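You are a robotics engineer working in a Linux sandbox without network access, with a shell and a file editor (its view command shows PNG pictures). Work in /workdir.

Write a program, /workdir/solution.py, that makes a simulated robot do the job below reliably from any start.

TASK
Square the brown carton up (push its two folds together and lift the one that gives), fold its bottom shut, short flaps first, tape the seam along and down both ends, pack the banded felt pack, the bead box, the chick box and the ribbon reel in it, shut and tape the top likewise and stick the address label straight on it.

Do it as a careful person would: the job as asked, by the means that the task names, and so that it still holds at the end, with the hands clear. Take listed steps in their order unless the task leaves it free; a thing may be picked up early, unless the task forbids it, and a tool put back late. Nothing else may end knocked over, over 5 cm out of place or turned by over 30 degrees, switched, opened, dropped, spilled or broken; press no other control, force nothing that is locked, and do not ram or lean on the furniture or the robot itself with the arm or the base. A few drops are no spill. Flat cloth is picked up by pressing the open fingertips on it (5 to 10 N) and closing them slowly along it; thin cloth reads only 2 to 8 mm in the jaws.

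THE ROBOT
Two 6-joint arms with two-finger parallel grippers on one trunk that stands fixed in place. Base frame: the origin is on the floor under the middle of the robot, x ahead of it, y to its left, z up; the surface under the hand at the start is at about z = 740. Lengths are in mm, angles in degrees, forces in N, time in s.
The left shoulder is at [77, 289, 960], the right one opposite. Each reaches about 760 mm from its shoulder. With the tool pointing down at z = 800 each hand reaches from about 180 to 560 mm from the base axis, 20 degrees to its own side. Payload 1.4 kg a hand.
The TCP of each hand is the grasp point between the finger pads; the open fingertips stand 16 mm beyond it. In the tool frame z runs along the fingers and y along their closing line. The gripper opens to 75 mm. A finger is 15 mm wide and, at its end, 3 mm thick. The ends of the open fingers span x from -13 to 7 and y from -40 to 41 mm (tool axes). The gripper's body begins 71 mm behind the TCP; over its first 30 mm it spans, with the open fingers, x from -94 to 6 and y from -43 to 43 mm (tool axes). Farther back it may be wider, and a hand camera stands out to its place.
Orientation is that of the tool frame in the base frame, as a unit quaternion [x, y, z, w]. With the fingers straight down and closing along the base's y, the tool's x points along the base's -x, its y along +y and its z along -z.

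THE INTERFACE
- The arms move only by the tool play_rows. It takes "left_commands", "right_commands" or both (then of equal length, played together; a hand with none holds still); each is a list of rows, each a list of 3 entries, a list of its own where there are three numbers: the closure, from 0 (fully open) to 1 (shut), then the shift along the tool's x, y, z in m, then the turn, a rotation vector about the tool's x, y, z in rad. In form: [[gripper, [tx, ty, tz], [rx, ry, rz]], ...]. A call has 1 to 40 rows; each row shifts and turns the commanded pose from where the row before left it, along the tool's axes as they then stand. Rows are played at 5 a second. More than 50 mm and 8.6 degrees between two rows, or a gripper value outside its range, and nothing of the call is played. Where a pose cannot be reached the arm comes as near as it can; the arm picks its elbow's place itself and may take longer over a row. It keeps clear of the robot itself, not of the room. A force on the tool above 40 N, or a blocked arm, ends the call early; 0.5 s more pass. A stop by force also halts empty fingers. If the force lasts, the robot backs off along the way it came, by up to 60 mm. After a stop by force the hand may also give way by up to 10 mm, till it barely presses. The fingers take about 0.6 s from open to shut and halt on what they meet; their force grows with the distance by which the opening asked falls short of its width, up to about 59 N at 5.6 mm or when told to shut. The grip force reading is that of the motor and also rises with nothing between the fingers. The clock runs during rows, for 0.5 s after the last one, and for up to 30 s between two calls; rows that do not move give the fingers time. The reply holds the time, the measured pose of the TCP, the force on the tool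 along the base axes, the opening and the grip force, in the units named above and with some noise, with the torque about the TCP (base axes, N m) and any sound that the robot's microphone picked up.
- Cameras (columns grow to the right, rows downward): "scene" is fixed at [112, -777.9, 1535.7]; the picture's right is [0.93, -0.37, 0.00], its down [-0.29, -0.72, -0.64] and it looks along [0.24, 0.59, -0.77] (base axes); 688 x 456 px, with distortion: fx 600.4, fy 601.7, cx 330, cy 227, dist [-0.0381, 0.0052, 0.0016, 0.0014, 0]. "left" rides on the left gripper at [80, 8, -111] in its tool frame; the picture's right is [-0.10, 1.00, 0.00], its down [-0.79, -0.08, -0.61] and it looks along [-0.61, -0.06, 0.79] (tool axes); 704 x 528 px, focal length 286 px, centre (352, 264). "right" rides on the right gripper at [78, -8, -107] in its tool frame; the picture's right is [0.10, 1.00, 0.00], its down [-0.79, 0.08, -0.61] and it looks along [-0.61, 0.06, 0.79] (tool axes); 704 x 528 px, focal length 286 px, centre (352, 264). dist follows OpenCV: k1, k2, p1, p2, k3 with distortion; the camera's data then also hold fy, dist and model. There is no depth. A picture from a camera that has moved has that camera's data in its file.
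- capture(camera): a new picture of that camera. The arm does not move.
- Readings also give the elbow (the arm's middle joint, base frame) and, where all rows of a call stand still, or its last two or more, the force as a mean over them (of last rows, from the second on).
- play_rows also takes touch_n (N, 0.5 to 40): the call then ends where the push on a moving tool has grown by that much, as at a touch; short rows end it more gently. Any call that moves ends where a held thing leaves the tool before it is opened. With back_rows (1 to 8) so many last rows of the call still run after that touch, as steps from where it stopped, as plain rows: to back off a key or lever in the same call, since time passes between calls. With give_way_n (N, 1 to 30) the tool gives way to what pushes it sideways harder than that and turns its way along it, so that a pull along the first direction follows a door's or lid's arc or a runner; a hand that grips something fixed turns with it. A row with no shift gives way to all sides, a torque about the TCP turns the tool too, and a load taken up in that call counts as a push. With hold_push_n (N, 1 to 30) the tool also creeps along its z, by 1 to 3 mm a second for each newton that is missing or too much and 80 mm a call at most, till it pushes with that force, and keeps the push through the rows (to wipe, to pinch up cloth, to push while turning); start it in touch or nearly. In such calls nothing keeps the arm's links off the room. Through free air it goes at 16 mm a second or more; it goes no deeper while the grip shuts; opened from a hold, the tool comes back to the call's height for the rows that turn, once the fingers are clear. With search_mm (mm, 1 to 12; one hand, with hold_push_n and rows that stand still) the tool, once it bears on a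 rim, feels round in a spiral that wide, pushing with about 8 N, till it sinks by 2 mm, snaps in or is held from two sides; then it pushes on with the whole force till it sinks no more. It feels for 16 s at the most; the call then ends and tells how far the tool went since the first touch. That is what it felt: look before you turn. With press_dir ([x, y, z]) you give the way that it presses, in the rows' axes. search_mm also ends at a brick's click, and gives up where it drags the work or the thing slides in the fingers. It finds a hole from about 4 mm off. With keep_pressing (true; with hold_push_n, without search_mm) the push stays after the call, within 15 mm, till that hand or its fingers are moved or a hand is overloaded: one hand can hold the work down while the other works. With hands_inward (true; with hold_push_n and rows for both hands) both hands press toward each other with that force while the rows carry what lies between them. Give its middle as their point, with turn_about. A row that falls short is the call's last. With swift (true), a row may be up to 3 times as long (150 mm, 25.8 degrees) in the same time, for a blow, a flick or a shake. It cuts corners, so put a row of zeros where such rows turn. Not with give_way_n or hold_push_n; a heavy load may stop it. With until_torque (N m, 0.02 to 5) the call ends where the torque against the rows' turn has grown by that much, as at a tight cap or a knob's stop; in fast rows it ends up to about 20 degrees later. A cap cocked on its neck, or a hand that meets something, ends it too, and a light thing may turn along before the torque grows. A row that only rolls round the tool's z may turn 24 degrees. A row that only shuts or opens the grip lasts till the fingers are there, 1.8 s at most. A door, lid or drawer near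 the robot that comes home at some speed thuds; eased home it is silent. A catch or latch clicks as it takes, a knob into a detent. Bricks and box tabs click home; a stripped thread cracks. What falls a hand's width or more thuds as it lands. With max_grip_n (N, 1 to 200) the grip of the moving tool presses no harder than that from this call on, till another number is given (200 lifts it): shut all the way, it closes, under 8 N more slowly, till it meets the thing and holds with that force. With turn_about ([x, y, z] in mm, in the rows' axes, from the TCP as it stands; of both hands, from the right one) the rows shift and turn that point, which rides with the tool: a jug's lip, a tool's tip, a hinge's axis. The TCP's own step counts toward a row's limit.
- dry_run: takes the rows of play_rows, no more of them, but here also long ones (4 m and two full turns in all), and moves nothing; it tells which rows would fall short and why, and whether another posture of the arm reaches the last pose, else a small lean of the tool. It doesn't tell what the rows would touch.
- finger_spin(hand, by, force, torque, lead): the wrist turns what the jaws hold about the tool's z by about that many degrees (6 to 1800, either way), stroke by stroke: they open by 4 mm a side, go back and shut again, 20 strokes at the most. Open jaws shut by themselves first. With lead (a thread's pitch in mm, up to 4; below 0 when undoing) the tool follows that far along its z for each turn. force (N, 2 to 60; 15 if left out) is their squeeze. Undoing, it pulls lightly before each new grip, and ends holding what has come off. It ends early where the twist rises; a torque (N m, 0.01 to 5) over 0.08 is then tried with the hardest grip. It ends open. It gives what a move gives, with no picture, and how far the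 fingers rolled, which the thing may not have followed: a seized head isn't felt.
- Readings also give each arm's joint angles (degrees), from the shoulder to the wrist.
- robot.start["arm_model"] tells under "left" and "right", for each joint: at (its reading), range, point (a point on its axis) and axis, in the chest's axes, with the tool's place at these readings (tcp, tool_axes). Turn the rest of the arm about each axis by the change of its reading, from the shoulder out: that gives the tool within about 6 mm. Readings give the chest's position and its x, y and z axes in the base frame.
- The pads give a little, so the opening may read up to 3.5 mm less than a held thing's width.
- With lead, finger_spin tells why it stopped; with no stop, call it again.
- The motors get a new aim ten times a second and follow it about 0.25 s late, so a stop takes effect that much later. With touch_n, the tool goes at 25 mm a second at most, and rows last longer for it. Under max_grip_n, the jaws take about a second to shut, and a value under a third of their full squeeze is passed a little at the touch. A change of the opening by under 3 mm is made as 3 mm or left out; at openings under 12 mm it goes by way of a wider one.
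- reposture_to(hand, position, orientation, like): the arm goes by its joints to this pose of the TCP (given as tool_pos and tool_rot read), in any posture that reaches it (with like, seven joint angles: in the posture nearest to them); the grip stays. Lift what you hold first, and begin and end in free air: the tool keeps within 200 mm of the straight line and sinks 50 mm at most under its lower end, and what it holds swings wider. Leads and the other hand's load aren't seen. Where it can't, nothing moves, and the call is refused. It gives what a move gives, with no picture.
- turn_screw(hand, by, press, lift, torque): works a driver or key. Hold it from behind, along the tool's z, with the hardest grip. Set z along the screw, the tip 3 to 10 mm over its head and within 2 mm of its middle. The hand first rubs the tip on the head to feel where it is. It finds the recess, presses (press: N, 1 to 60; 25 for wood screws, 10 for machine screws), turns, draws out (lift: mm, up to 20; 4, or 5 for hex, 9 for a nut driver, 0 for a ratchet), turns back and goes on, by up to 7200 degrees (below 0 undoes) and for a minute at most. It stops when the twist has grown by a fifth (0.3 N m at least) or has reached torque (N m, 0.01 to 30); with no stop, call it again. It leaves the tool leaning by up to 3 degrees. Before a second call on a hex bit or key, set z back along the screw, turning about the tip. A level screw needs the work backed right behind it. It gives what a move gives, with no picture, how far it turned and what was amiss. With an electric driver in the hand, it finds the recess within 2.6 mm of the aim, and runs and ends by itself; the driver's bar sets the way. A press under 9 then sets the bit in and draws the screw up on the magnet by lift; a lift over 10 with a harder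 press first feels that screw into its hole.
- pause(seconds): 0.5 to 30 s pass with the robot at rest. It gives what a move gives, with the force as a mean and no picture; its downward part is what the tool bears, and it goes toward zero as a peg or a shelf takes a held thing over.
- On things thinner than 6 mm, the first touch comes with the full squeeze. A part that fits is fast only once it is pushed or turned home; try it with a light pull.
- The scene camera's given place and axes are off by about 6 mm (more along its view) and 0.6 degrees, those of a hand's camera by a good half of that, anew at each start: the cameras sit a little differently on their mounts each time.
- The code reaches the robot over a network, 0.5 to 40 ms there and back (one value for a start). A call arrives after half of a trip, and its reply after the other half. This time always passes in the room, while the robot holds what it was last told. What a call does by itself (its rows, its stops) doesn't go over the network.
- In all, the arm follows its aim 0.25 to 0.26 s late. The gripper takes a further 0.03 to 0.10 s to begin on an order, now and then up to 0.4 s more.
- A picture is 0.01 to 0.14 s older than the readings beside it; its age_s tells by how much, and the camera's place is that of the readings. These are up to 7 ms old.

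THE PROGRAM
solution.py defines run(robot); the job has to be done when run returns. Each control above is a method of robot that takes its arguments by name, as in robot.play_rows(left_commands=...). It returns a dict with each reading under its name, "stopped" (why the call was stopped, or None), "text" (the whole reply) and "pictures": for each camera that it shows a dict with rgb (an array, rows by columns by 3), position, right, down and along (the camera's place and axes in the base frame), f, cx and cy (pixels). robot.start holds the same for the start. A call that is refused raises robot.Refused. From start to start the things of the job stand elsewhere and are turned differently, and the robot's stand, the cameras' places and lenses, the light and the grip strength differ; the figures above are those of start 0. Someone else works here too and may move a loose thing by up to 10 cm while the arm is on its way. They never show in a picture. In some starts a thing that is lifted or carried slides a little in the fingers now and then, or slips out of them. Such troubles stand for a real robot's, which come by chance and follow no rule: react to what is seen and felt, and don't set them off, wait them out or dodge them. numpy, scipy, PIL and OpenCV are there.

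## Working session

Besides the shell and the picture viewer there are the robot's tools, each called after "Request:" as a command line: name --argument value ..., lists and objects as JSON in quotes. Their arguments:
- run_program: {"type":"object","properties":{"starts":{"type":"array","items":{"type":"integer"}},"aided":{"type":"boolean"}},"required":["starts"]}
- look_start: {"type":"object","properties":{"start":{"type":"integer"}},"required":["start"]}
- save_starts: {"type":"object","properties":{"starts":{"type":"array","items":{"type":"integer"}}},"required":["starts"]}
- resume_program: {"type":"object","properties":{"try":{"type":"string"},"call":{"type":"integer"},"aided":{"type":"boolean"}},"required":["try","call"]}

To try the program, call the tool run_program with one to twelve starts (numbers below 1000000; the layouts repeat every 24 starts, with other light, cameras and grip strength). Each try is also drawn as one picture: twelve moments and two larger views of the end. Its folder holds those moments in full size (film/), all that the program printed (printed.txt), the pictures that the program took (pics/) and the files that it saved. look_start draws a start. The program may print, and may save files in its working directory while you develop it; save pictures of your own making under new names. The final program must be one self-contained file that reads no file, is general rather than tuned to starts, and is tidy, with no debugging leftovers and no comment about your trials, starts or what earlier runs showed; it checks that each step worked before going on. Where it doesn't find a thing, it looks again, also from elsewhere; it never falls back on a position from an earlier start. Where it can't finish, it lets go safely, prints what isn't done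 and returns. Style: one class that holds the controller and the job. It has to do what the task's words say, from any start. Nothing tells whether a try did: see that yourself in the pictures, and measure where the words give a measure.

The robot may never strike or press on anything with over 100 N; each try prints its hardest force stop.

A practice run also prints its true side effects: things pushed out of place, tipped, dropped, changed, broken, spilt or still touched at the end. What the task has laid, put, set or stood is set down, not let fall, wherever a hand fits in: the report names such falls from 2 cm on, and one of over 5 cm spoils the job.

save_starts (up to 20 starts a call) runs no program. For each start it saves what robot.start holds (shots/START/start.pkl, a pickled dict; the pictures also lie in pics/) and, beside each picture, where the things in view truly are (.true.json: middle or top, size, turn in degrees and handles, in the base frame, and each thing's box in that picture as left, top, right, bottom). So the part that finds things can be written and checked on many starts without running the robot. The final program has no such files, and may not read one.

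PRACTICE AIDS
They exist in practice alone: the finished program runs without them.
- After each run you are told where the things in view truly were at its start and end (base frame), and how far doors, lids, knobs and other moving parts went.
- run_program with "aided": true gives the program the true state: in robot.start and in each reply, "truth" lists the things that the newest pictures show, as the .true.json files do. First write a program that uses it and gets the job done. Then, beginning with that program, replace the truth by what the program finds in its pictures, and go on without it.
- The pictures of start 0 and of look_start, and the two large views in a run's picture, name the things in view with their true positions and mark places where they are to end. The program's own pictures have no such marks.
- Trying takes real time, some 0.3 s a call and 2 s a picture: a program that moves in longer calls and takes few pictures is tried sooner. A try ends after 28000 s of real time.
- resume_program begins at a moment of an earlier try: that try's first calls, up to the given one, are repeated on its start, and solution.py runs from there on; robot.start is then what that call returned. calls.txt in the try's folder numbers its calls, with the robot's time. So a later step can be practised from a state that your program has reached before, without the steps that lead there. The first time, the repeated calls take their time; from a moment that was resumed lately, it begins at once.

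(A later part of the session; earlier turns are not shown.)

```bash
cd /workdir; cut -c1-250 runs/043_start1/log.txt | head -12; python3 - <<'EOF'
from dev import *
import glob
for run in (42,43,40,39):
  for f in sorted(glob.glob('runs/%03d_start1/state/*.pk'%run),key=lambda s:int(s.split('/')[-1][:-3]))[1:5]:
    st=pickle.load(open(f,'rb')); g=Dev(None,CAL1,at=(run,int(f.split('/')[-1][:-3])))
    c,B=upright(*g.true_box()); print(run,f.split('/')[-1],*[(h,f2(g.pose(h)[1].T@B[:,0]*SIDE[h]),f0(B.T@(g.pose(h,None,TIP)[0]-c))) for h in SIDE],g.flaps())
EOF
```

```text
 49  91.6 BOX [427 -105 864] x [0.06 -1.00 -0.00] z [0.00 0.00 -1.00] rw:85
   left cost 1.0 margin 15 z [0.22 -0.95 -0.21] [0.22 -0.95 -0.21] x [0.44 0.29 -0.85] [0.44 0.29 -0.85] steps [0 0 0 0 0 0 0 0 0]
   right cost 2.2 margin 23 z [0.11 0.78 -0.62] [0.11 0.78 -0.62] x [-0.98 -0.01 -0.19] [-0.98 -0.01 -0.19] steps [0 0 0 0 0 0 0 0 0]
plan 1.0 s
[-117 -3 0] [118 -0 -4] [-3 2 0][0.9 -2.5 -1.1] [-0 -2 -4][0.1 -0.1 0.6] 51  97.7 BOX [427 -105 864] x [0.06 -1.00 -0.00] z [0.00 0.00 -1.00] rw:85
[-112 -2 2] [102 -42 -1] [-6 -7 2][-0.6 -1.7 0.5] [-4 6 -1][-0.2 2.7 0.9] 52  99.0 BOX [445 -105 864] x [0.26 -0.97 -0.00] z [0.00 0.00 -1.00] rw:75
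[-113 -2 3] [89 -59 2] [-5 -10 3][-1.0 0.9 1.4] [-7 12 2][-0.2 1.1 0.8] 53  99.9 BOX [449 -101 864] x [0.39 -0.92 0.00] z [0.00 -0.00 -1.00] rw:67
[-114 -2 8] [86 -62 3] [-3 -9 8][-0.3 -0.3 0.8] [-11 13 3][0.4 1.2 0.5] 54 100.9 BOX [445 -97 864] x [0.44 -0.90 0.00] z [0.00 -0.00 -1.00] rw:66
[-117 -10 10] [85 -62 5] [1 -9 10][-0.2 -0.0 0.2] [-12 13 5][0.4 1.6 -0.2] 55 101.8 BOX [442 -93 864] x [0.47 -0.88 0.00] z [0.00 -0.00 -1.00] rw:65
[-118 -15 11] [84 -63 5] [6 -6 11][-0.5 0.3 0.3] [-12 14 5][-0.2 1.1 -0.1] 56 103.0 BOX [439 -85 864] x [0.53 -0.85 0.00] z [0.00 -0.00 -1.00] rw:64
[-122 -21 14] [78 -71 3] [8 -5 14][0.7 -1.7 -0.5] [-16 14 3][-0.0 0.6 0.2] 57 104.1 BOX [437 -77 864] x [0.61 -0.80 0.00] z [0.00 -0.00 -1.00] rw:64
[-129 -26 2] [96 -68 -1] [-0 -1 2][-0.4 0.0 -0.5] [-2 3 -1][0.2 -1.0 0.7] 58 105.2 BOX [437 -75 864] x [0.61 -0.79 0.00] z [0.00 -0.00 -1.00] rw:64
42 51.pk ('left', '[-0.28 0.08 0.96]', '[-152 -15 -0]') ('right', '[0.59 0.59 0.55]', '[123 -68 1]') rw:65
42 52.pk ('left', '[-0.28 0.08 0.96]', '[-152 -15 -0]') ('right', '[0.59 0.59 0.55]', '[123 -68 1]') rw:65
42 53.pk ('left', '[-0.76 0.12 0.63]', '[-146 1 98]') ('right', '[-0.58 0.60 0.55]', '[147 1 92]') rw:65
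42 55.pk ('left', '[-0.53 0.81 0.25]', '[-57 56 24]') ('right', '[0.12 0.98 -0.16]', '[60 -70 24]') bbf:-2 fbf:-3 lbf:4 rbf:2 rw:14
43 51.pk ('left', '[-0.26 -0.04 0.96]', '[-117 -3 0]') ('right', '[0.05 0.64 0.77]', '[118 -0 -4]') rw:85
43 52.pk ('left', '[-0.15 0.15 0.98]', '[-112 -2 2]') ('right', '[0.23 0.63 0.74]', '[102 -42 -1]') rw:75
43 53.pk ('left', '[-0.06 0.27 0.96]', '[-113 -2 3]') ('right', '[0.37 0.60 0.71]', '[89 -59 2]') rw:67
43 54.pk ('left', '[-0.03 0.31 0.95]', '[-114 -2 8]') ('right', '[0.41 0.59 0.69]', '[86 -62 3]') rw:66
40 51.pk ('left', '[-0.49 0.06 0.87]', '[-141 3 102]') ('right', '[-0.82 0.06 0.57]', '[143 -1 95]') rw:85
40 52.pk ('left', '[-0.49 0.06 0.87]', '[-124 -1 108]') ('right', '[-0.82 0.06 0.57]', '[128 -2 98]') rw:85
40 53.pk ('left', '[-0.49 0.06 0.87]', '[-124 -1 108]') ('right', '[-0.82 0.06 0.57]', '[128 -2 98]') rw:85
40 54.pk ('left', '[-0.49 0.06 0.87]', '[-124 -1 108]') ('right', '[-0.82 0.06 0.57]', '[128 -2 98]') rw:85
39 50.pk ('left', '[-0.49 0.06 0.87]', '[-131 1 104]') ('right', '[-0.24 0.50 0.83]', '[136 41 95]') rw:85
39 51.pk ('left', '[-0.43 0.60 0.68]', '[-96 -9 109]') ('right', '[-0.16 0.93 0.34]', '[67 -65 83]') bbf:-1 fbf:-6 lbf:15 rw:57
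39 52.pk ('left', '[-0.46 0.65 0.61]', '[-95 -17 105]') ('right', '[-0.32 0.95 0.01]', '[65 -54 79]') bbf:-1 fbf:-15 lbf:20 rbf:-1 rw:38
39 53.pk ('left', '[-0.25 0.83 0.49]', '[-64 59 95]') ('right', '[0.21 0.96 0.20]', '[80 -75 92]') bbf:-2 fbf:-2 lbf:5 rbf:1 rw:61
```

```bash
cd /workdir; cat > solution.py <<'EOF'
import sys; sys.path.insert(0,'/workdir')
from x3 import *
@guarded
def run(robot):
    g=Dev(robot,CAL1); g.true_things(); h='right'
    def flat(): return A(*g.T['brown carton']['centre'][:2],0)+A(0,-75,752.5)
    P0=flat(); roll=np.arange(0,360,10.)
    for al in (12,22,32,42,55):
      out=''
      for ph in (0,22,45,67,90,112,135,157,180,225,270,315):
        s=A(sin(al)*cos(ph),sin(al)*sin(ph),cos(al)); R=turn(Z,roll)@Rotation.align_vectors([-Z],[s])[0].as_matrix()
        P=flat(); d=unit(P0-P+A(0,.1,0))*30; bl=g.surroundings()
        K=[dict(press_knot(P+v,Z,f,bl,R),dislike=0) for v,f in((Z*20,0),(0*Z,0),(0*Z,4),(d,4),(d+Z*12,0))]
        K[0]['dislike']=np.linalg.norm(g.solve(h,K[0]['place'],R,TIP)-g.aim[h],axis=1)/30
        W={h:g.plan(h,K,TIP,0,rigid=True,touching=True)}
        if W[h] is None: out+=' %d:--'%ph; continue
        g.arrive(W); g.follow(W,[1,2],mm=12); a,b=g.pose(h,None,TIP)[0],flat(); g.follow(W,[3]); out+=' %d:%.0f/%.0f'%(ph,(flat()-b)@unit(d),(g.pose(h,None,TIP)[0]-a)@unit(d)); g.follow(W,[4],mm=20)
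      g.say(al,out)
EOF
./fk.sh 5
```

```text
 48  54.6 12  0:0/29 22:0/29 45:0/30 67:0/30 90:0/30 112:0/30 135:0/30 157:0/30 180:0/30 225:0/30 270:0/29 315:0/29
 96 111.8 22  0:0/29 22:0/29 45:0/30 67:0/30 90:0/30 112:0/30 135:0/30 157:0/30 180:0/30 225:0/30 270:0/30 315:0/29
144 171.8 32  0:0/29 22:0/29 45:0/29 67:0/29 90:0/29 112:0/30 135:0/30 157:0/30 180:0/30 225:0/30 270:0/30 315:0/29
192 237.6 42  0:0/29 22:0/29 45:0/29 67:0/28 90:0/28 112:0/29 135:0/30 157:0/30 180:0/30 225:0/30 270:0/30 315:0/29
220 279.4 55  0:-- 22:0/29 45:0/29 67:0/28 90:0/28 112:0/29 135:-- 157:-- 180:-- 225:-- 270:0/29 315:0/29
```

Request:
run_program --starts '[1]' --aided true

```text
start 1: the program ran to its end; ended at 325 s after 220 calls; force stops 0; side effects: none; picture: runs/050_start1/film.png
truly, at the start (base frame, mm): brown carton middle [433.0, -105.0, 742.0], turned -90.0 degrees; banded felt pack middle [288.0, 242.0, 753.0], turned 80.0 degrees; brown carton inside top [391.0, -105.0, 818.0], turned -90.0 degrees; bead box middle [372.0, 131.0, 754.0], turned 160.0 degrees; chick box middle [629.0, 25.0, 757.0], turned 136.0 degrees; ribbon reel middle [415.0, 279.0, 752.0], turned 103.0 degrees; address label middle [588.0, 155.0, 815.0], turned -90.0 degrees; brown carton left bottom flap middle [351.0, -70.0, 748.0], turned to 0.0 degrees (shut 90.0, open 0.0); brown carton front bottom flap middle [347.0, -105.0, 742.0], turned to 0.0 degrees (shut 90.0, open 0.0); brown carton left wall middle [433.0, -70.0, 748.0], turned to 2.0 degrees (shut 90.0, open 0.0); brown carton back bottom flap middle [347.0, -255.0, 751.0], turned to 0.0 degrees (shut 90.0, open 0.0); brown carton back wall middle [433.0, -255.0, 751.0], turned to 178.0 degrees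 (shut 90.0, open 0.0); brown carton right bottom flap middle [351.0, -290.0, 744.0], turned to -0.0 degrees (shut 90.0, open 0.0); brown carton left top flap middle [515.0, -70.0, 748.0], turned to 0.0 degrees (shut 90.0, open 0.0); brown carton front top flap middle [519.0, -105.0, 742.0], turned to 0.0 degrees (shut 90.0, open 0.0); brown carton right wall middle [433.0, -290.0, 744.0], turned to 2.0 degrees (shut 90.0, open 0.0)
truly, at the end (base frame, mm): brown carton middle [436.0, -109.0, 742.0], turned -96.0 degrees; banded felt pack middle [288.0, 242.0, 753.0], turned 80.0 degrees; brown carton inside top [394.0, -105.0, 818.0], turned -96.0 degrees; bead box middle [372.0, 131.0, 754.0], turned 160.0 degrees; chick box middle [629.0, 25.0, 757.0], turned 136.0 degrees; ribbon reel middle [415.0, 279.0, 752.0], turned 103.0 degrees; address label middle [588.0, 155.0, 815.0], turned -90.0 degrees; brown carton back wall middle [421.0, -258.0, 751.0], turned to 178.0 degrees (shut 90.0, open 0.0); brown carton front bottom flap middle [350.0, -101.0, 742.0], turned to 0.0 degrees (shut 90.0, open 0.0); brown carton left wall middle [439.0, -74.0, 748.0], turned to 2.0 degrees (shut 90.0, open 0.0); brown carton back bottom flap middle [335.0, -250.0, 751.0], turned to 0.0 degrees (shut 90.0, open 0.0); brown carton left bottom flap middle [357.0, -66.0, 748.0], turned to 0.3 degrees (shut 90.0, open 0.0); brown carton front top flap middle [521.0, -117.0, 742.0], turned to 0.1 degrees (shut 90.0, open 0.0); brown carton right wall middle [418.0, -293.0, 744.0], turned to 2.0 degrees (shut 90.0, open 0.0); brown carton back top flap middle [507.0, -266.0, 751.0], turned to 0.0 degrees (shut 90.0, open 0.0); brown carton right bottom flap middle [336.0, -285.0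, 744.0], turned to -0.0 degrees (shut 90.0, open 0.0)
truly, parts that move: brown carton left bottom flap turns from 90 (shut) to 0 (open) degrees: 0 at the start, 0 to 0.5 on the way, 0.3 at the end; brown carton front bottom flap turns from 90 (shut) to 0 (open) degrees: 0 at the start, 0 to 0.1 on the way, 0 at the end; brown carton left wall turns from 90 (shut) to 0 (open) degrees: 2 at the start, 2 to 2 on the way, 2 at the end; brown carton back bottom flap turns from 90 (shut) to 0 (open) degrees: 0 at the start, 0 to 0 on the way, 0 at the end; brown carton back wall turns from 90 (shut) to 0 (open) degrees: 178 at the start, 178 to 178 on the way, 178 at the end; brown carton right bottom flap turns from 90 (shut) to 0 (open) degrees: -0 at the start, -0 to -0 on the way, -0 at the end; brown carton left top flap turns from 90 (shut) to 0 (open) degrees: 0 at the start, 0 to 0 on the way, 0 at the end; brown carton front top flap turns from 90 (shut) to 0 (open) degrees: 0 at the start, 0 to 0.1 on the way, 0.1 at the end
```

```bash
cd /workdir; D=$(./last.sh); cut -c1-260 $D/log.txt
```

```text
 48  64.5 12  0:9/14 22:15/16 45:20/21 67:15/19 90:19/21 112:17/18 135:15/18 157:17/18 180:17/18 225:19/21 270:16/18 315:20/22
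 96 131.9 22  0:17/19 22:23/24 45:20/22 67:18/21 90:21/22 112:16/19 135:18/19 157:16/19 180:18/20 225:23/25 270:19/22 315:16/21
144 202.5 32  0:14/16 22:20/22 45:21/22 67:22/24 90:25/25 112:23/24 135:25/25 157:17/22 180:23/23 225:18/19 270:16/17 315:15/17
192 276.9 42  0:24/25 22:22/23 45:23/25 67:27/28 90:20/22 112:30/30 135:21/23 157:13/16 180:22/23 225:24/24 270:19/22 315:20/22
220 325.2 55  0:-- 22:0/31 45:0/30 67:2/23 90:10/21 112:15/18 135:-- 157:-- 180:-- 225:-- 270:11/18 315:1/27
```

```bash
cd /workdir; cat > solution.py <<'EOF'
import sys; sys.path.insert(0,'/workdir')
from x3 import *
@guarded
def run(robot):
    g=Dev(robot,CAL1,at=(23,16) if robot else 1); g.true_things()
    e=unit(A(.02,-1,0)); n=np.cross(Z,e); start=g.show() if robot else (A(432,-106,818.5),np.column_stack([e,-Z,n]))
    c,B=start; bl=g.surroundings()+[whole_carton(start,(76,76))]
    roll=np.arange(0,360,10.); F=3
    def knots(out,al,ph,steps,c):
        s=A(sin(al)*cos(ph),sin(al)*sin(ph),cos(al)); R0=Rotation.align_vectors([-out],[s])[0].as_matrix(); R=turn(out,roll)@R0
        return [dict(press_knot(c+out*(113.5+gap)+n*d,out,f,bl,R),dislike=0) for gap,f,d in steps]
    WL=g.plan_one('left','x',knots(-e,10,180,[(25,0,0),(0,0,0),(0,F,0)],c+5*Z),TIP,0,rigid=True,touching=True); g.arrive({'left':WL},bl); g.follow({'left':WL},[1])
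    for al in (20,28,36,44):
      res=''
      for ph in (0,15,30,45,60,75,90,112,135,270,315,345):
        if robot: c,B=g.true_box(); e=B[:,0]; n=B[:,2]
        K=knots(e,al,ph,[(20,0,0),(2,0,0),(0,F,0),(0,F,14),(0,F,0)],c+5*Z)
        K[0]['dislike']=np.linalg.norm(g.solve('right',K[0]['place'],K[0]['axes'],TIP)-g.aim['right'],axis=1)/30
        W=g.plan('right',K,TIP,0,g.angles('left'),rigid=True,touching=True)
        if W is None: res+=' %d:--'%ph; continue
        g.arrive({'right':W},bl); out=[]
        for ks,kl in(([1,2],[1,2]),([3],[2]),([4],[2])):
            g.play({'right':W['aims'][ks]+g.sag['right'],'left':WL['aims'][kl]+g.sag['left']},mm=8)
            c,B=g.true_box(); p=g.pose('right',None,TIP)[0]; out.append(A(p@n,(B.T@(p-c))[2],(B.T@(g.pose('left',None,TIP)[0]-c))[2]))
        res+=' %d:%.0f/%.0f'%(ph,(out[1]-out[0])[1],(out[1]-out[0])[0])
        g.play({'right':W['aims'][[1,0]]+g.sag['right'],'left':WL['aims'][[1,1]]+g.sag['left']},mm=12)
      g.say(al,res,g.flaps(),f0(c))
EOF
./fk.sh 4
```

```text
  7  14.1 20  0:14/14 15:-- 30:-- 45:-- 60:-- 75:-- 90:-- 112:-- 135:-- 270:-- 315:-- 345:-- rw:2 [433 -180 746]
 27  35.9 28  0:-- 15:-- 30:-- 45:14/14 60:14/14 75:14/14 90:14/14 112:-- 135:-- 270:-- 315:-- 345:-- rw:2 [433 -180 746]
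 62  73.4 36  0:-- 15:-- 30:14/14 45:14/14 60:14/14 75:14/14 90:14/14 112:14/14 135:14/14 270:-- 315:-- 345:-- rw:2 [433 -180 746]
102 123.4 44  0:-- 15:-- 30:14/14 45:14/14 60:14/14 75:14/14 90:14/14 112:14/14 135:14/14 270:-- 315:14/14 345:-- rw:2 [433 -180 746]
```

Request:
resume_program --try "023_start1" --call 16 --aided true

```text
start 1: the program ran to its end; ended at 87 s after 32 calls; force stops 0; side effects: post carton left is still touched; picture: runs/051_start1/film.png
truly, at the start (base frame, mm): brown carton middle [433.0, -105.0, 742.0], turned -90.0 degrees; banded felt pack middle [288.0, 242.0, 753.0], turned 80.0 degrees; brown carton inside top [391.0, -105.0, 818.0], turned -90.0 degrees; bead box middle [372.0, 131.0, 754.0], turned 160.0 degrees; chick box middle [629.0, 25.0, 757.0], turned 136.0 degrees; ribbon reel middle [415.0, 279.0, 752.0], turned 103.0 degrees; address label middle [588.0, 155.0, 815.0], turned -90.0 degrees; brown carton left bottom flap middle [351.0, -70.0, 748.0], turned to 0.0 degrees (shut 90.0, open 0.0); brown carton front bottom flap middle [347.0, -105.0, 742.0], turned to 0.0 degrees (shut 90.0, open 0.0); brown carton left wall middle [433.0, -70.0, 748.0], turned to 2.0 degrees (shut 90.0, open 0.0); brown carton back bottom flap middle [347.0, -255.0, 751.0], turned to 0.0 degrees (shut 90.0, open 0.0); brown carton back wall middle [433.0, -255.0, 751.0], turned to 178.0 degrees (shut 90.0, open 0.0); brown carton right bottom flap middle [351.0, -290.0, 744.0], turned to -0.0 degrees (shut 90.0, open 0.0); brown carton left top flap middle [515.0, -70.0, 748.0], turned to 0.0 degrees (shut 90.0, open 0.0); brown carton front top flap middle [519.0, -105.0, 742.0], turned to 0.0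 degrees (shut 90.0, open 0.0); brown carton right wall middle [433.0, -290.0, 744.0], turned to 2.0 degrees (shut 90.0, open 0.0)
truly, at the end (base frame, mm): brown carton middle [428.0, -64.0, 742.0], turned -92.0 degrees; banded felt pack middle [288.0, 242.0, 753.0], turned 80.0 degrees; bead box middle [372.0, 131.0, 754.0], turned 160.0 degrees; chick box middle [629.0, 25.0, 757.0], turned 136.0 degrees; ribbon reel middle [415.0, 279.0, 752.0], turned 103.0 degrees; address label middle [588.0, 155.0, 815.0], turned -90.0 degrees; brown carton left wall middle [432.0, 15.0, 812.0], turned to 64.1 degrees (shut 90.0, open 0.0); brown carton right wall middle [422.0, -209.0, 810.0], turned to 64.1 degrees (shut 90.0, open 0.0); brown carton left bottom flap middle [349.0, 18.0, 812.0], turned to 0.0 degrees (shut 90.0, open 0.0); brown carton right top flap middle [505.0, -212.0, 810.0], turned to -0.0 degrees (shut 90.0, open 0.0); brown carton left top flap middle [514.0, 11.0, 812.0], turned to 0.0 degrees (shut 90.0, open 0.0); brown carton right bottom flap middle [340.0, -205.0, 810.0], turned to -0.0 degrees (shut 90.0, open 0.0); brown carton back wall middle [426.0, -130.0, 881.0], turned to 115.9 degrees (shut 90.0, open 0.0); brown carton front bottom flap middle [342.0, -61.0, 742.0], turned to 0.4 degrees (shut 90.0, open 0.0); brown carton back top flap middle [512.0, -133.0, 881.0], turned to 0.0 degrees (shut 90.0, open 0.0); brown carton back bottom flap middle [339.0, -126.0, 881.0], turned to 0.0 degrees (shut 90.0, open 0.0)
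truly, parts that move: brown carton left bottom flap turns from 90 (shut) to 0 (open) degrees: 0 at the start, 0 to 0 on the way, 0 at the end; brown carton front bottom flap turns from 90 (shut) to 0 (open) degrees: 0 at the start, 0 to 0.5 on the way, 0.4 at the end; brown carton left wall turns from 90 (shut) to 0 (open) degrees: 2 at the start, 2 to 85 on the way, 64.1 at the end; brown carton back bottom flap turns from 90 (shut) to 0 (open) degrees: 0 at the start, 0 to 0 on the way, 0 at the end; brown carton back wall turns from 90 (shut) to 0 (open) degrees: 178 at the start, 95 to 178 on the way, 115.9 at the end; brown carton right bottom flap turns from 90 (shut) to 0 (open) degrees: -0 at the start, -0 to -0 on the way, -0 at the end; brown carton left top flap turns from 90 (shut) to 0 (open) degrees: 0 at the start, 0 to 0 on the way, 0 at the end; brown carton front top flap turns from 90 (shut) to 0 (open) degrees: 0 at the start, 0 to 0 on the way, 0 at the end
```

```bash
cd /workdir; D=$(./last.sh); cut -c1-260 $D/log.txt
```

```text
no state
 16  41.4 BOX [432 -106 819] x [0.02 -1.00 -0.00] z [1.00 0.02 -0.00] rw:85
 43  78.6 20  0:-- 15:-- 30:0/14 45:0/12 60:-0/14 75:4/14 90:2/15 112:-- 135:-- 270:-- 315:-- 345:-- rw:66 [431 -99 812]
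 48  87.1 28  0:1/14 15:-- 30:-- 45:-- 60:-- 75:-- 90:-- 112:-- 135:-- 270:-- 315:-- 345:-- rw:64 [427 -97 811]
 48  87.1 36  0:-- 15:-- 30:-- 45:-- 60:-- 75:-- 90:-- 112:-- 135:-- 270:-- 315:-- 345:-- rw:64 [427 -97 811]
 48  87.1 44  0:-- 15:-- 30:-- 45:-- 60:-- 75:-- 90:-- 112:-- 135:-- 270:-- 315:-- 345:-- rw:64 [427 -97 811]
```

```bash
cd /workdir
cat > src/50_turn.py <<'EOF'

    # ------------------------------------------------------------------ turning the carton

    def flight(self, start, goal, roll, ends):
        """Poses (share of the way, centre, axes) in which the carton goes clear of the table, rolling about its length."""
        (centre, axes), (end_centre, end_axes) = start, goal
        along = axes[:, 0] * -np.sign(axes[1, 0])
        swing = Rotation.from_matrix(end_axes @ (turn(along, roll) @ axes).T).as_rotvec()
        path = [(share, centre + (end_centre - centre) * share,
                 Rotation.from_rotvec(swing * share).as_matrix() @ turn(along, roll * share) @ axes)
                for share in np.linspace(0, 1, 3 + int(abs(roll) / 18))]
        lifts = [TABLE + 20 - lowest_point(whole_carton(box, ends)) for _, *box in path]
        return [(share, c + Z * lift, a) for lift, (share, c, a) in zip(lifts, path)]

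    def plan_stand(self, hand, start, goal):
        """A way on which one hand takes the lying carton by its upper bottom flap and stands it up."""
        upper = np.sign(start[1][2, 1])
        slant, side, along = combinations(range(-60, 61, 6), (1, -1), (-30, -15, 0, 15, 30))
        fingers = times(cos(slant), Z) + times(sin(slant), X)
        grip = frame(fingers, times(side, np.cross(Y, fingers)))
        point = vec(0, upper * (OUTSIDE[1] - CARD / 2), -HALF_HEIGHT - FLAP + 16) + times(along, X)
        steps = ([(*start, 55), (*start, 0)] + [(c, a, 0) for _, c, a in self.flight(start, goal, -90, (FLAP, FLAP))]
                 + [(goal[0] - 3 * Z, goal[1], 0), (*goal, 50)])
        knots = [dict(place=c + apply(a, point - back * fingers), axes=a @ grip, blocks=self.surroundings(),
                      dislike=np.abs(along) / 60 + (slant / 50) ** 4) for c, a, back in steps]
        return self.plan(hand, knots, 0 * Z, 30, self.angles(OTHER[hand]), rigid=True)

    def plan_carry(self, start, goal, roll, ends, squeeze=8.0):
        """Ways on which the hands lift the carton by its end walls, roll it about its length and set it down.

        The left hand's open fingertips turn it; the right hand's shut ones are the bearing opposite.
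        """
        steps = ([(0, *start, gap, force, 0) for gap, force in ((28, 0), (3, 0), (0, squeeze))]
                 + [(*pose, 0, squeeze, 0.5) for pose in self.flight(start, goal, roll, ends)]
                 + [(1, goal[0] - 2 * Z, goal[1], 0, squeeze, 0)] + [(1, *goal, gap, 0, 0) for gap in (3, 28)])
        inward = -np.sign(start[1][1, 0]) * X
        spin, first, last = combinations(range(0, 360, 10), (-20, -8, 4, 15), (-20, -8, 4, 15))
        knots = {hand: [] for hand in SIDE}
        for share, c, a, gap, force, weight in steps:
            blocks, normal = self.surroundings() + [whole_carton((c, a), ends)], a @ inward
            pitch, up = first + (last - first) * share, times(cos(spin), Y) + times(sin(spin), Z)
            driver = a @ frame(times(cos(pitch), inward) + times(sin(pitch), up), up)
            for hand, choice in (("left", driver), ("right", ATTITUDES)):
                out = -SIDE[hand] * normal
                knot = press_knot(c + out * (OUTSIDE[0] + gap), out, force, blocks, choice)
                knots[hand].append({**knot, "force": knot["force"] + weight * Z})
        return self.plan_both("turn the carton", {
            "left": dict(knots=knots["left"], point=TIP, opening=60, rigid=True, touching=True),
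            "right": dict(knots=knots["right"], point=TIP, opening=0, touching=True)})
EOF
cat > /tmp/t1.py <<'EOF'
import sys; sys.path.insert(0,'/workdir')
from x3 import *
g=Dev(None,CAL1,at=1)
for xa,ya,aza in ((432,-106,91),(400,-106,100),(470,-130,105),(432,-160,80)):
  e=-heading(aza); n=np.cross(Z,e); start=(A(xa,ya,818.5),np.column_stack([e,-Z,n]))
  for x,y in((400,-80),(440,-80),(360,-60)):
    e2=-heading(117); goal=(A(x,y,864),np.column_stack([e2,np.cross(-Z,e2),-Z]))
    for h in SIDE:
        w=g.plan(h,*(),**{}) if 0 else None
        g.reading[OTHER[h]+'_tool_pos']
        old=g.angles; g.angles=lambda hh:A(-70,0,90,60,90,0); w=g.plan_stand(h,start,goal); g.angles=old
        print((xa,ya,aza),(x,y),h,w and ('%.1f'%w['cost'],'%.0f'%margin(w['q']).min(),f2(g.pose(h,w['q'][0])[1][:,2]),f2(g.pose(h,w['q'][-1])[1][:,2])))
EOF
python3 /tmp/t1.py
```

```text
(432, -106, 91) (400, -80) left None
(432, -106, 91) (400, -80) right None
(432, -106, 91) (440, -80) left None
(432, -106, 91) (440, -80) right None
(432, -106, 91) (360, -60) left None
(432, -106, 91) (360, -60) right None
(400, -106, 100) (400, -80) left None
(400, -106, 100) (400, -80) right None
(400, -106, 100) (440, -80) left None
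(400, -106, 100) (440, -80) right None
(400, -106, 100) (360, -60) left None
(400, -106, 100) (360, -60) right None
(470, -130, 105) (400, -80) left None
(470, -130, 105) (400, -80) right None
(470, -130, 105) (440, -80) left None
(470, -130, 105) (440, -80) right None
(470, -130, 105) (360, -60) left None
(470, -130, 105) (360, -60) right None
(432, -160, 80) (400, -80) left None
(432, -160, 80) (400, -80) right None
(432, -160, 80) (440, -80) left None
(432, -160, 80) (440, -80) right None
(432, -160, 80) (360, -60) left None
(432, -160, 80) (360, -60) right None
```

```bash
cd /workdir; cat >> x3.py <<'EOF'
def why(g,hand,knots,point,opening,beside=None,touching=False,rigid=False):
    "which knots have no pose, and the best margins"
    able=True
    for i,k in enumerate(knots):
        q=g.solve(hand,k['place'],k['axes'],point).reshape(-1,6); room=np.minimum(margin(q),margin(g.loaded(hand,q,k.get('force',0*Z),point))); room=np.where(np.isfinite(k.get('dislike',0)+room),room,-99)
        ok=room>1.5; gap=np.full(len(q),-99.); ag=gap.copy()
        if ok.any():
            gap[ok]=g.clearance(hand,q[ok],k['blocks'],opening,touching)
            if beside is not None: ag[ok]=g.arms_gap(hand,q[ok],beside['q'][i] if isinstance(beside,dict) else beside,opening)
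        fin=(gap>0)&((ag>ARMS_APART) if beside is not None else True); able=able&fin if rigid else fin
        print('   knot',i,'reach',ok.sum(),'free',(gap>0).sum(),'apart',fin.sum(),'rigid',able.sum(),'margin %.0f gap %.0f arms %.0f'%(room.max(),gap.max(),ag[gap>0].max() if (gap>0).any() else -99),f0(q[room.argmax()]))
def explain(g):
    "make plan print why it fails"
    old=g.plan
    def plan(hand,knots,point,opening,beside=None,rigid=False,touching=False):
        w=old(hand,knots,point,opening,beside,rigid,touching)
        if w is None: print(' no way',hand); why(g,hand,knots,point,opening,beside,touching,rigid)
        return w
    g.plan=plan
EOF
cat > /tmp/t1.py <<'EOF'
import sys; sys.path.insert(0,'/workdir')
from x3 import *
g=Dev(None,CAL1,at=1); explain(g)
for xa,ya,aza in ((432,-106,91),):
  e=-heading(aza); n=np.cross(Z,e); start=(A(xa,ya,818.5),np.column_stack([e,-Z,n]))
  for x,y in((400,-80),):
    e2=-heading(117); goal=(A(x,y,864),np.column_stack([e2,np.cross(-Z,e2),-Z]))
    for h in SIDE:
        old=g.angles; g.angles=lambda hh:A(-70,0,90,60,90,0); w=g.plan_stand(h,start,goal); g.angles=old
EOF
python3 /tmp/t1.py
```

```text
 no way left
   knot 0 reach 26 free 0 apart 0 rigid 0 margin 15 gap -42 arms -99 [85 54 110 -73 162 -89]
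   knot 1 reach 54 free 0 apart 0 rigid 0 margin 19 gap -20 arms -99 [78 56 104 -69 156 -89]
   knot 2 reach 73 free 7 apart 7 rigid 0 margin 22 gap 37 arms 263 [78 52 105 -66 156 -89]
   knot 3 reach 108 free 108 apart 108 rigid 0 margin 45 gap 95 arms 275 [72 29 118 -43 128 -73]
   knot 4 reach 80 free 80 apart 80 rigid 0 margin 57 gap 154 arms 269 [67 20 110 -18 117 -61]
   knot 5 reach 49 free 49 apart 49 rigid 0 margin 68 gap 158 arms 279 [61 14 102 4 110 -50]
   knot 6 reach 39 free 39 apart 39 rigid 0 margin 72 gap 157 arms 306 [51 13 103 -2 86 -44]
   knot 7 reach 31 free 31 apart 31 rigid 0 margin 71 gap 156 arms 343 [42 8 104 6 76 -35]
   knot 8 reach 28 free 28 apart 28 rigid 0 margin 67 gap 154 arms 384 [37 12 100 10 69 -26]
   knot 9 reach 26 free 26 apart 26 rigid 0 margin 61 gap 152 arms 426 [33 22 92 10 64 -16]
   knot 10 reach 29 free 29 apart 29 rigid 0 margin 63 gap 151 arms 427 [32 20 96 15 65 -19]
   knot 11 reach 27 free 27 apart 27 rigid 0 margin 61 gap 156 arms 436 [31 17 92 22 64 -20]
 no way right
   knot 0 reach 0 free 0 apart 0 rigid 0 margin -3 gap -99 arms -99 [76 46 140 -91 177 -91]
   knot 1 reach 1 free 0 apart 0 rigid 0 margin 2 gap -25 arms -99 [66 47 134 -86 172 -91]
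   knot 2 reach 5 free 0 apart 0 rigid 0 margin 6 gap -10 arms -99 [66 42 135 -82 172 -91]
   knot 3 reach 157 free 157 apart 157 rigid 0 margin 29 gap 106 arms 491 [62 8 146 -35 144 -72]
   knot 4 reach 161 free 161 apart 161 rigid 0 margin 43 gap 157 arms 499 [56 -3 132 2 131 -65]
   knot 5 reach 164 free 164 apart 164 rigid 0 margin 54 gap 157 arms 504 [50 1 113 31 124 -63]
   knot 6 reach 168 free 168 apart 168 rigid 0 margin 45 gap 157 arms 510 [40 3 99 43 93 -72]
   knot 7 reach 163 free 163 apart 163 rigid 0 margin 30 gap 153 arms 515 [15 22 83 58 52 85]
   knot 8 reach 20 free 20 apart 20 rigid 0 margin 5 gap 131 arms 471 [17 41 54 83 52 81]
   knot 9 reach 0 free 0 apart 0 rigid 0 margin -22 gap -99 arms -99 [33 61 13 110 72 -85]
   knot 10 reach 0 free 0 apart 0 rigid 0 margin -20 gap -99 arms -99 [33 63 13 108 72 -85]
   knot 11 reach 0 free 0 apart 0 rigid 0 margin -25 gap -99 arms -99 [34 58 13 113 78 -84]
```

```bash
cd /workdir; python3 - <<'EOF'
s=open('src/50_turn.py').read()
a=s.index('    def plan_stand'); b=s.index('    def plan_carry')
s=s[:a]+'''    def plan_stand(self, hand, start, goal, bend=25.0):
        """A way on which one hand takes the lying carton by its upper bottom flap and stands it up.

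        The hand comes from above, so the jaws first bend the flap up; the carton follows as it is lifted.
        """
        centre, axes = start
        hinge = vec(0, np.sign(axes[2, 1]) * (OUTSIDE[1] - CARD / 2), -HALF_HEIGHT)
        tilted = turn(np.cross(Z, axes[:, 2]), bend) @ axes
        taken = centre + axes @ hinge - tilted @ hinge, tilted
        slant, side, along = combinations(range(-72, 73, 6), (1, -1), (-30, -15, 0, 15, 30))
        fingers = times(cos(slant), Z) + times(sin(slant), X)
        grip = frame(fingers, times(side, np.cross(Y, fingers)))
        point = hinge - (FLAP - 16) * Z + times(along, X)
        steps = ([(*taken, 55, start), (*taken, 0, start)]
                 + [(c, a, 0, (c, a)) for _, c, a in self.flight(taken, goal, bend - 90, (FLAP, FLAP))]
                 + [(goal[0] - 3 * Z, goal[1], 0, goal), (*goal, 50, goal)])
        knots = [dict(place=c + apply(a, point - back * fingers), axes=a @ grip, dislike=np.abs(along) / 60,
                      blocks=self.surroundings() + tube(box, hinge)) for c, a, back, box in steps]
        return self.plan(hand, knots, 0 * Z, 50, self.angles(OTHER[hand]), rigid=True)

'''+s[b:]
open('src/50_turn.py','w').write(s)
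s=open('src/20_carton.py').read()
s=s.replace('''def lowest_point''','''def tube(box, hinge):
    """Blocks for a carton with all flaps out, without the long bottom flap at the hinge."""
    (centre, axes), reach = box, HALF_HEIGHT + FLAP
    walls = [(side * (OUTSIDE[0] - CARD / 2) * X, vec(CARD / 2, HALF_WIDTH, reach)) for side in (1, -1)]
    walls += [(-hinge[1] * Y, vec(HALF_LENGTH, CARD / 2, reach)), (FLAP / 2 * Z, OUTSIDE + FLAP / 2 * Z)]
    return [(centre + axes @ middle, axes, half) for middle, half in walls]


def lowest_point''')
open('src/20_carton.py','w').write(s)
EOF
cat > /tmp/t1.py <<'EOF'
import sys; sys.path.insert(0,'/workdir')
from x3 import *
g=Dev(None,CAL1,at=1); g.angles=lambda hh:A(-70,0,90,60,90,0)
for xa,ya,aza in ((432,-106,91),(400,-106,100),(470,-130,105),(432,-160,80),(380,-100,90)):
  e=-heading(aza); n=np.cross(Z,e); start=(A(xa,ya,818.5),np.column_stack([e,-Z,n]))
  for x,y in((400,-80),(440,-80),(360,-60)):
    e2=-heading(117); goal=(A(x,y,864),np.column_stack([e2,np.cross(-Z,e2),-Z])); out=[]
    for h,bend in (('left',15),('left',25),('left',35),('right',25)):
        w=g.plan_stand(h,start,goal,bend)
        out.append(w and '%.1f m%.0f %s'%(w['cost'],margin(w['q']).min(),f0([c[w['index']] for c in combinations(range(-72, 73, 6), (1, -1), (-30, -15, 0, 15, 30))])))
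    print((xa,ya,aza),(x,y),out)
EOF
python3 /tmp/t1.py
```

```text
(432, -106, 91) (400, -80) ['16.6 m11 [54 -1 -15]', '14.5 m23 [54 -1 -15]', '11.9 m29 [54 -1 -15]', None]
(432, -106, 91) (440, -80) ['17.7 m11 [54 -1 -15]', '15.6 m20 [60 -1 -15]', '13.0 m29 [54 -1 -15]', None]
(432, -106, 91) (360, -60) ['15.9 m11 [54 -1 -15]', '13.6 m23 [54 -1 -15]', '10.8 m24 [30 -1 0]', None]
(400, -106, 100) (400, -80) ['20.2 m24 [48 -1 -15]', '14.6 m27 [54 -1 -15]', '12.1 m31 [54 -1 -15]', None]
(400, -106, 100) (440, -80) ['21.6 m16 [54 -1 -15]', '15.9 m27 [54 -1 -15]', '13.3 m31 [54 -1 -15]', None]
(400, -106, 100) (360, -60) ['17.9 m24 [30 -1 0]', '12.7 m24 [30 -1 0]', '9.3 m24 [30 -1 0]', None]
(470, -130, 105) (400, -80) ['14.0 m24 [54 -1 -15]', '12.3 m41 [54 -1 -15]', '10.2 m47 [54 -1 -15]', None]
(470, -130, 105) (440, -80) ['14.8 m24 [54 -1 -15]', '13.2 m41 [54 -1 -15]', '10.9 m44 [54 -1 -15]', None]
(470, -130, 105) (360, -60) ['13.6 m23 [30 -1 0]', '10.8 m22 [30 -1 0]', '8.0 m20 [30 -1 0]', None]
(432, -160, 80) (400, -80) ['15.3 m14 [54 -1 -15]', '13.6 m29 [54 -1 -15]', '11.1 m36 [54 -1 -15]', None]
(432, -160, 80) (440, -80) ['16.2 m14 [54 -1 -15]', '14.4 m28 [60 -1 -15]', '12.0 m36 [54 -1 -15]', None]
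(432, -160, 80) (360, -60) ['14.7 m14 [54 -1 -15]', '12.9 m29 [54 -1 -15]', '10.6 m36 [54 -1 -15]', None]
(380, -100, 90) (400, -80) ['33.5 m8 [54 -1 -15]', '16.1 m16 [54 -1 -15]', '13.4 m22 [54 -1 -15]', None]
(380, -100, 90) (440, -80) ['34.8 m8 [54 -1 -15]', '17.6 m16 [54 -1 -15]', '14.7 m22 [54 -1 -15]', None]
(380, -100, 90) (360, -60) ['32.8 m8 [54 -1 -15]', '15.1 m16 [54 -1 -15]', '11.4 m24 [30 -1 0]', None]
```

```bash
cd /workdir; python3 - <<'EOF'
s=open('src/50_turn.py').read()
s=s.replace('''        steps = ([(*taken, 55, start), (*taken, 0, start)]
''','''        steps = ([(taken[0] + rise * Z, tilted, back, start) for rise, back in ((-18, 60), (-18, 0), (6, 0))]
''').replace("return self.plan(hand, knots, 0 * Z, 50,","return self.plan(hand, knots, 0 * Z, 64,")
open('src/50_turn.py','w').write(s)
EOF
cat > solution.py <<'EOF'
import sys; sys.path.insert(0,'/workdir')
from x3 import *
@guarded
def run(robot):
    g=Dev(robot,CAL1,at=(23,16) if robot else 1); g.true_things(); explain(g)
    e=unit(A(.02,-1,0)); n=np.cross(Z,e); start=g.show() if robot else (A(432,-106,818.5),np.column_stack([e,-Z,n]))
    e2=-heading(117); goal=(A(400,-80,864),np.column_stack([e2,np.cross(-Z,e2),-Z]))
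    W={'left':g.plan_stand('left',start,goal,28)}; rep(g,W); N=len(W['left']['q'])
    g.arrive(W,g.surroundings()+[whole_carton(start,(76,76))]); g.follow(W,[1,2]); g.show(); g.snap('left','l0'); g.say(g.jaws('left',0)); g.show('s0')
    for k in range(3,N-1): g.follow(W,[k],mm=12,deg=4); print(errs(g,W,k),end=''); g.show()
    g.jaws('left',30); g.follow(W,[N-1],mm=12); g.show('s1')
EOF
./fk.sh 16 | head -3
```

```text
   knot 7 reach 39 free 26 apart 0 rigid 0 margin 66 gap 43 arms -4 [37 12 100 10 68 -27]
   knot 8 reach 36 free 23 apart 0 rigid 0 margin 61 gap 43 arms 27 [33 22 92 10 64 -16]
   knot 9 reach 39 free 25 apart 0 rigid 0 margin 63 gap 40 arms 25 [32 20 96 15 65 -19]
```

Request:
resume_program --try "023_start1" --call 16 --aided true

```text
start 1: the program ran to its end; ended at 46 s after 1 calls; force stops 0; side effects: none; picture: runs/052_start1/film.png
truly, at the start (base frame, mm): brown carton middle [433.0, -105.0, 742.0], turned -90.0 degrees; banded felt pack middle [288.0, 242.0, 753.0], turned 80.0 degrees; brown carton inside top [391.0, -105.0, 818.0], turned -90.0 degrees; bead box middle [372.0, 131.0, 754.0], turned 160.0 degrees; chick box middle [629.0, 25.0, 757.0], turned 136.0 degrees; ribbon reel middle [415.0, 279.0, 752.0], turned 103.0 degrees; address label middle [588.0, 155.0, 815.0], turned -90.0 degrees; brown carton left bottom flap middle [351.0, -70.0, 748.0], turned to 0.0 degrees (shut 90.0, open 0.0); brown carton front bottom flap middle [347.0, -105.0, 742.0], turned to 0.0 degrees (shut 90.0, open 0.0); brown carton left wall middle [433.0, -70.0, 748.0], turned to 2.0 degrees (shut 90.0, open 0.0); brown carton back bottom flap middle [347.0, -255.0, 751.0], turned to 0.0 degrees (shut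 90.0, open 0.0); brown carton back wall middle [433.0, -255.0, 751.0], turned to 178.0 degrees (shut 90.0, open 0.0); brown carton right bottom flap middle [351.0, -290.0, 744.0], turned to -0.0 degrees (shut 90.0, open 0.0); brown carton left top flap middle [515.0, -70.0, 748.0], turned to 0.0 degrees (shut 90.0, open 0.0); brown carton front top flap middle [519.0, -105.0, 742.0], turned to 0.0 degrees (shut 90.0, open 0.0); brown carton right wall middle [433.0, -290.0, 744.0], turned to 2.0 degrees (shut 90.0, open 0.0)
truly, at the end (base frame, mm): brown carton middle [431.0, -100.0, 742.0], turned -89.0 degrees; banded felt pack middle [288.0, 242.0, 753.0], turned 80.0 degrees; bead box middle [372.0, 131.0, 754.0], turned 160.0 degrees; chick box middle [629.0, 25.0, 757.0], turned 136.0 degrees; ribbon reel middle [415.0, 279.0, 752.0], turned 103.0 degrees; address label middle [588.0, 155.0, 815.0], turned -90.0 degrees; brown carton back bottom flap middle [345.0, -114.0, 895.0], turned to 0.0 degrees (shut 90.0, open 0.0); brown carton left bottom flap middle [347.0, 4.0, 819.0], turned to 0.0 degrees (shut 90.0, open 0.0); brown carton back wall middle [432.0, -113.0, 895.0], turned to 95.0 degrees (shut 90.0, open 0.0); brown carton left wall middle [430.0, 6.0, 819.0], turned to 85.0 degrees (shut 90.0, open 0.0); brown carton front bottom flap middle [345.0, -101.0, 742.0], turned to 0.5 degrees (shut 90.0, open 0.0); brown carton right bottom flap middle [351.0, -220.0, 818.0], turned to -0.0 degrees (shut 90.0, open 0.0); brown carton right wall middle [434.0, -218.0, 818.0], turned to 85.0 degrees (shut 90.0, open 0.0); brown carton back top flap middle [518.0, -111.0, 895.0], turned to 0.0 degrees (shut 90.0, open 0.0); brown carton left top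 flap middle [512.0, 7.0, 819.0], turned to 0.0 degrees (shut 90.0, open 0.0); brown carton right top flap middle [516.0, -217.0, 818.0], turned to -0.0 degrees (shut 90.0, open 0.0)
truly, parts that move: brown carton left bottom flap turns from 90 (shut) to 0 (open) degrees: 0 at the start, 0 to 0 on the way, 0 at the end; brown carton front bottom flap turns from 90 (shut) to 0 (open) degrees: 0 at the start, 0 to 0.5 on the way, 0.5 at the end; brown carton left wall turns from 90 (shut) to 0 (open) degrees: 2 at the start, 2 to 85 on the way, 85 at the end; brown carton back bottom flap turns from 90 (shut) to 0 (open) degrees: 0 at the start, 0 to 0 on the way, 0 at the end; brown carton back wall turns from 90 (shut) to 0 (open) degrees: 178 at the start, 95 to 178 on the way, 95 at the end; brown carton right bottom flap turns from 90 (shut) to 0 (open) degrees: -0 at the start, -0 to -0 on the way, -0 at the end; brown carton left top flap turns from 90 (shut) to 0 (open) degrees: 0 at the start, 0 to 0 on the way, 0 at the end; brown carton front top flap turns from 90 (shut) to 0 (open) degrees: 0 at the start, 0 to 0 on the way, 0 at the end
```

```bash
cd /workdir; D=$(./last.sh); cut -c1-200 $D/log.txt; python3 tile.py t 3 0.7 $D/l0.png $D/s0.png $D/s1.png
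```

```text
no state
 16  41.4 BOX [432 -106 819] x [0.02 -1.00 -0.00] z [1.00 0.02 -0.00] rw:85
   left cost 13.8 margin 22 z [0.53 -0.80 -0.28] [0.37 -0.72 -0.59] x [0.70 0.60 -0.38] [-0.27 0.52 -0.81] steps [0 0 0 13 13 13 13 13 0 0]
^^^^^^^^^^^^^^^^^^^^^^^^^^^^^^^^^
  File "/workdir/core.py", line 491, in arrive
    self.travel({hand: way["q"][0] + self.sag[hand] for hand, way in ways.items()},
    ~~~~~~~~~~~^^^^^^^^^^^^^^^^^^^^^^^^^^^^^^^^^^^^^^^^^^^^^^^^^^^^^^^^^^^^^^^^^^^^
                {hand: way["opening"] for hand, way in ways.items()}, blocks)
                ^^^^^^^^^^^^^^^^^^^^^^^^^^^^^^^^^^^^^^^^^^^^^^^^^^^^^^^^^^^^^
  File "/workdir/core.py", line 486, in travel
    if not self.play(move, openings, mm, deg):
           ~~~~~~~~~^^^^^^^^^^^^^^^^^^^^^^^^^
  File "/workdir/dev.py", line 60, in play
    ok=super().play(*a,**k); s.save(); return ok
                             ~~~~~~^^
  File "/workdir/dev.py", line 53, in save
    pickle.dump(d,open('state/%d.pk'%s.calls,'wb')); s.dirty=False
    ~~~~~~~~~~~^^^^^^^^^^^^^^^^^^^^^^^^^^^^^^^^^^^^
AttributeError: Can't get local object 'explain.<locals>.plan'

missing /workdir/runs/052_start1/l0.png
missing /workdir/runs/052_start1/s0.png
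missing /workdir/runs/052_start1/s1.png[ WARN:0@0.008] global loadsave.cpp:275 findDecoder imread_('/workdir/runs/052_start1/l0.png'): can't open/read file: check file path/integrity
[ WARN:0@0.008] global loadsave.cpp:275 findDecoder imread_('/workdir/runs/052_start1/s0.png'): can't open/read file: check file path/integrity
[ WARN:0@0.008] global loadsave.cpp:275 findDecoder imread_('/workdir/runs/052_start1/s1.png'): can't open/read file: check file path/integrity
Traceback (most recent call last):
  File "/workdir/tile.py", line 14, in <module>
    H=max(i.shape[0] for i in ims); W=max(i.shape[1] for i in ims)
ValueError: max() iterable argument is empty
```

View /workdir/v/t.png

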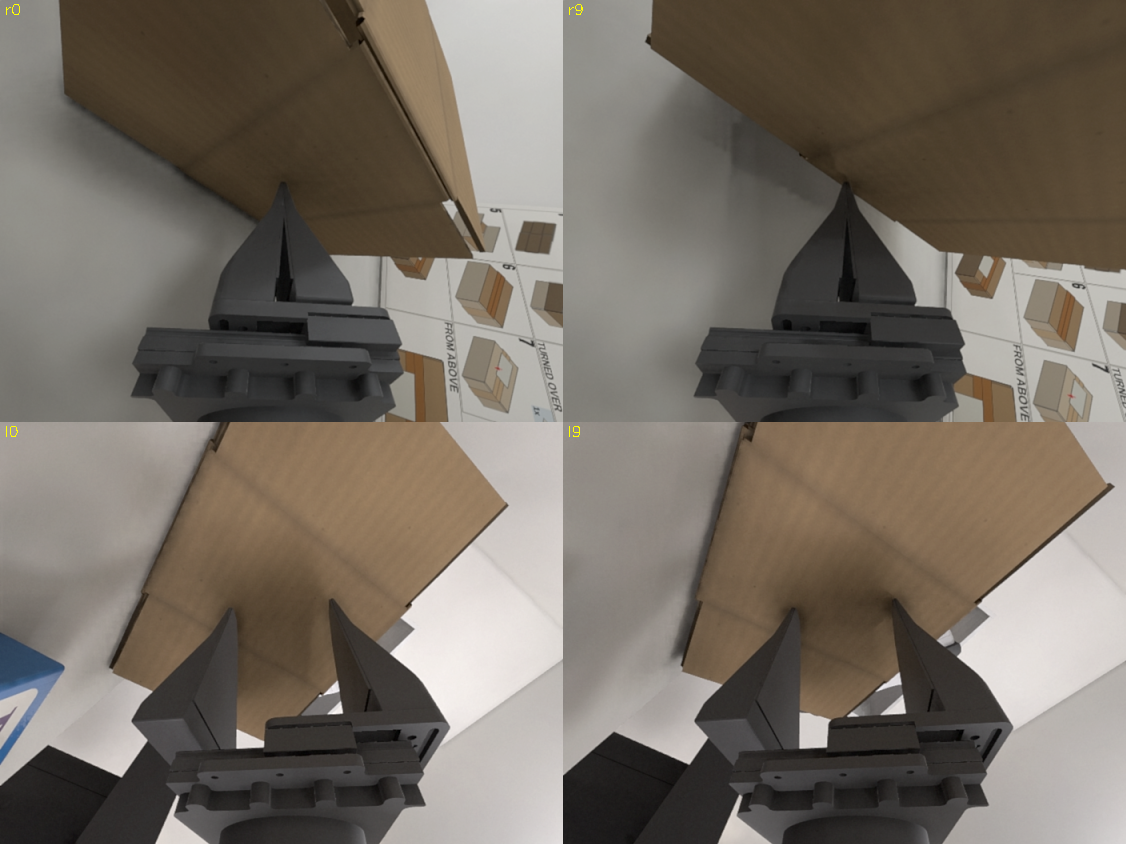

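```bash
cd /workdir; sed -i "s/if k not in('robot','verbose')/if k not in('robot','verbose','plan')/" dev.py; sed -i 's/^    W={.left.:g.plan_stand/    g.travel({"right":A(20,-10,100,60,90,0)},blocks=g.surroundings()+[whole_carton(start,(76,76))])\n&/' solution.py; ./fk.sh 16 | head -3 | cut -c1-200
```

```text
   left cost 18.8 margin 17 z [0.46 -0.86 -0.23] [0.39 -0.77 -0.50] x [0.75 0.52 -0.41] [-0.23 0.45 -0.87] steps [0 0 0 13 13 13 13 13 0 0]
  3   9.1 BOX [433 -180 746] x [0.00 -1.00 -0.00] z [1.00 0.00 -0.00] rw:2
  5  10.0 0.0
```

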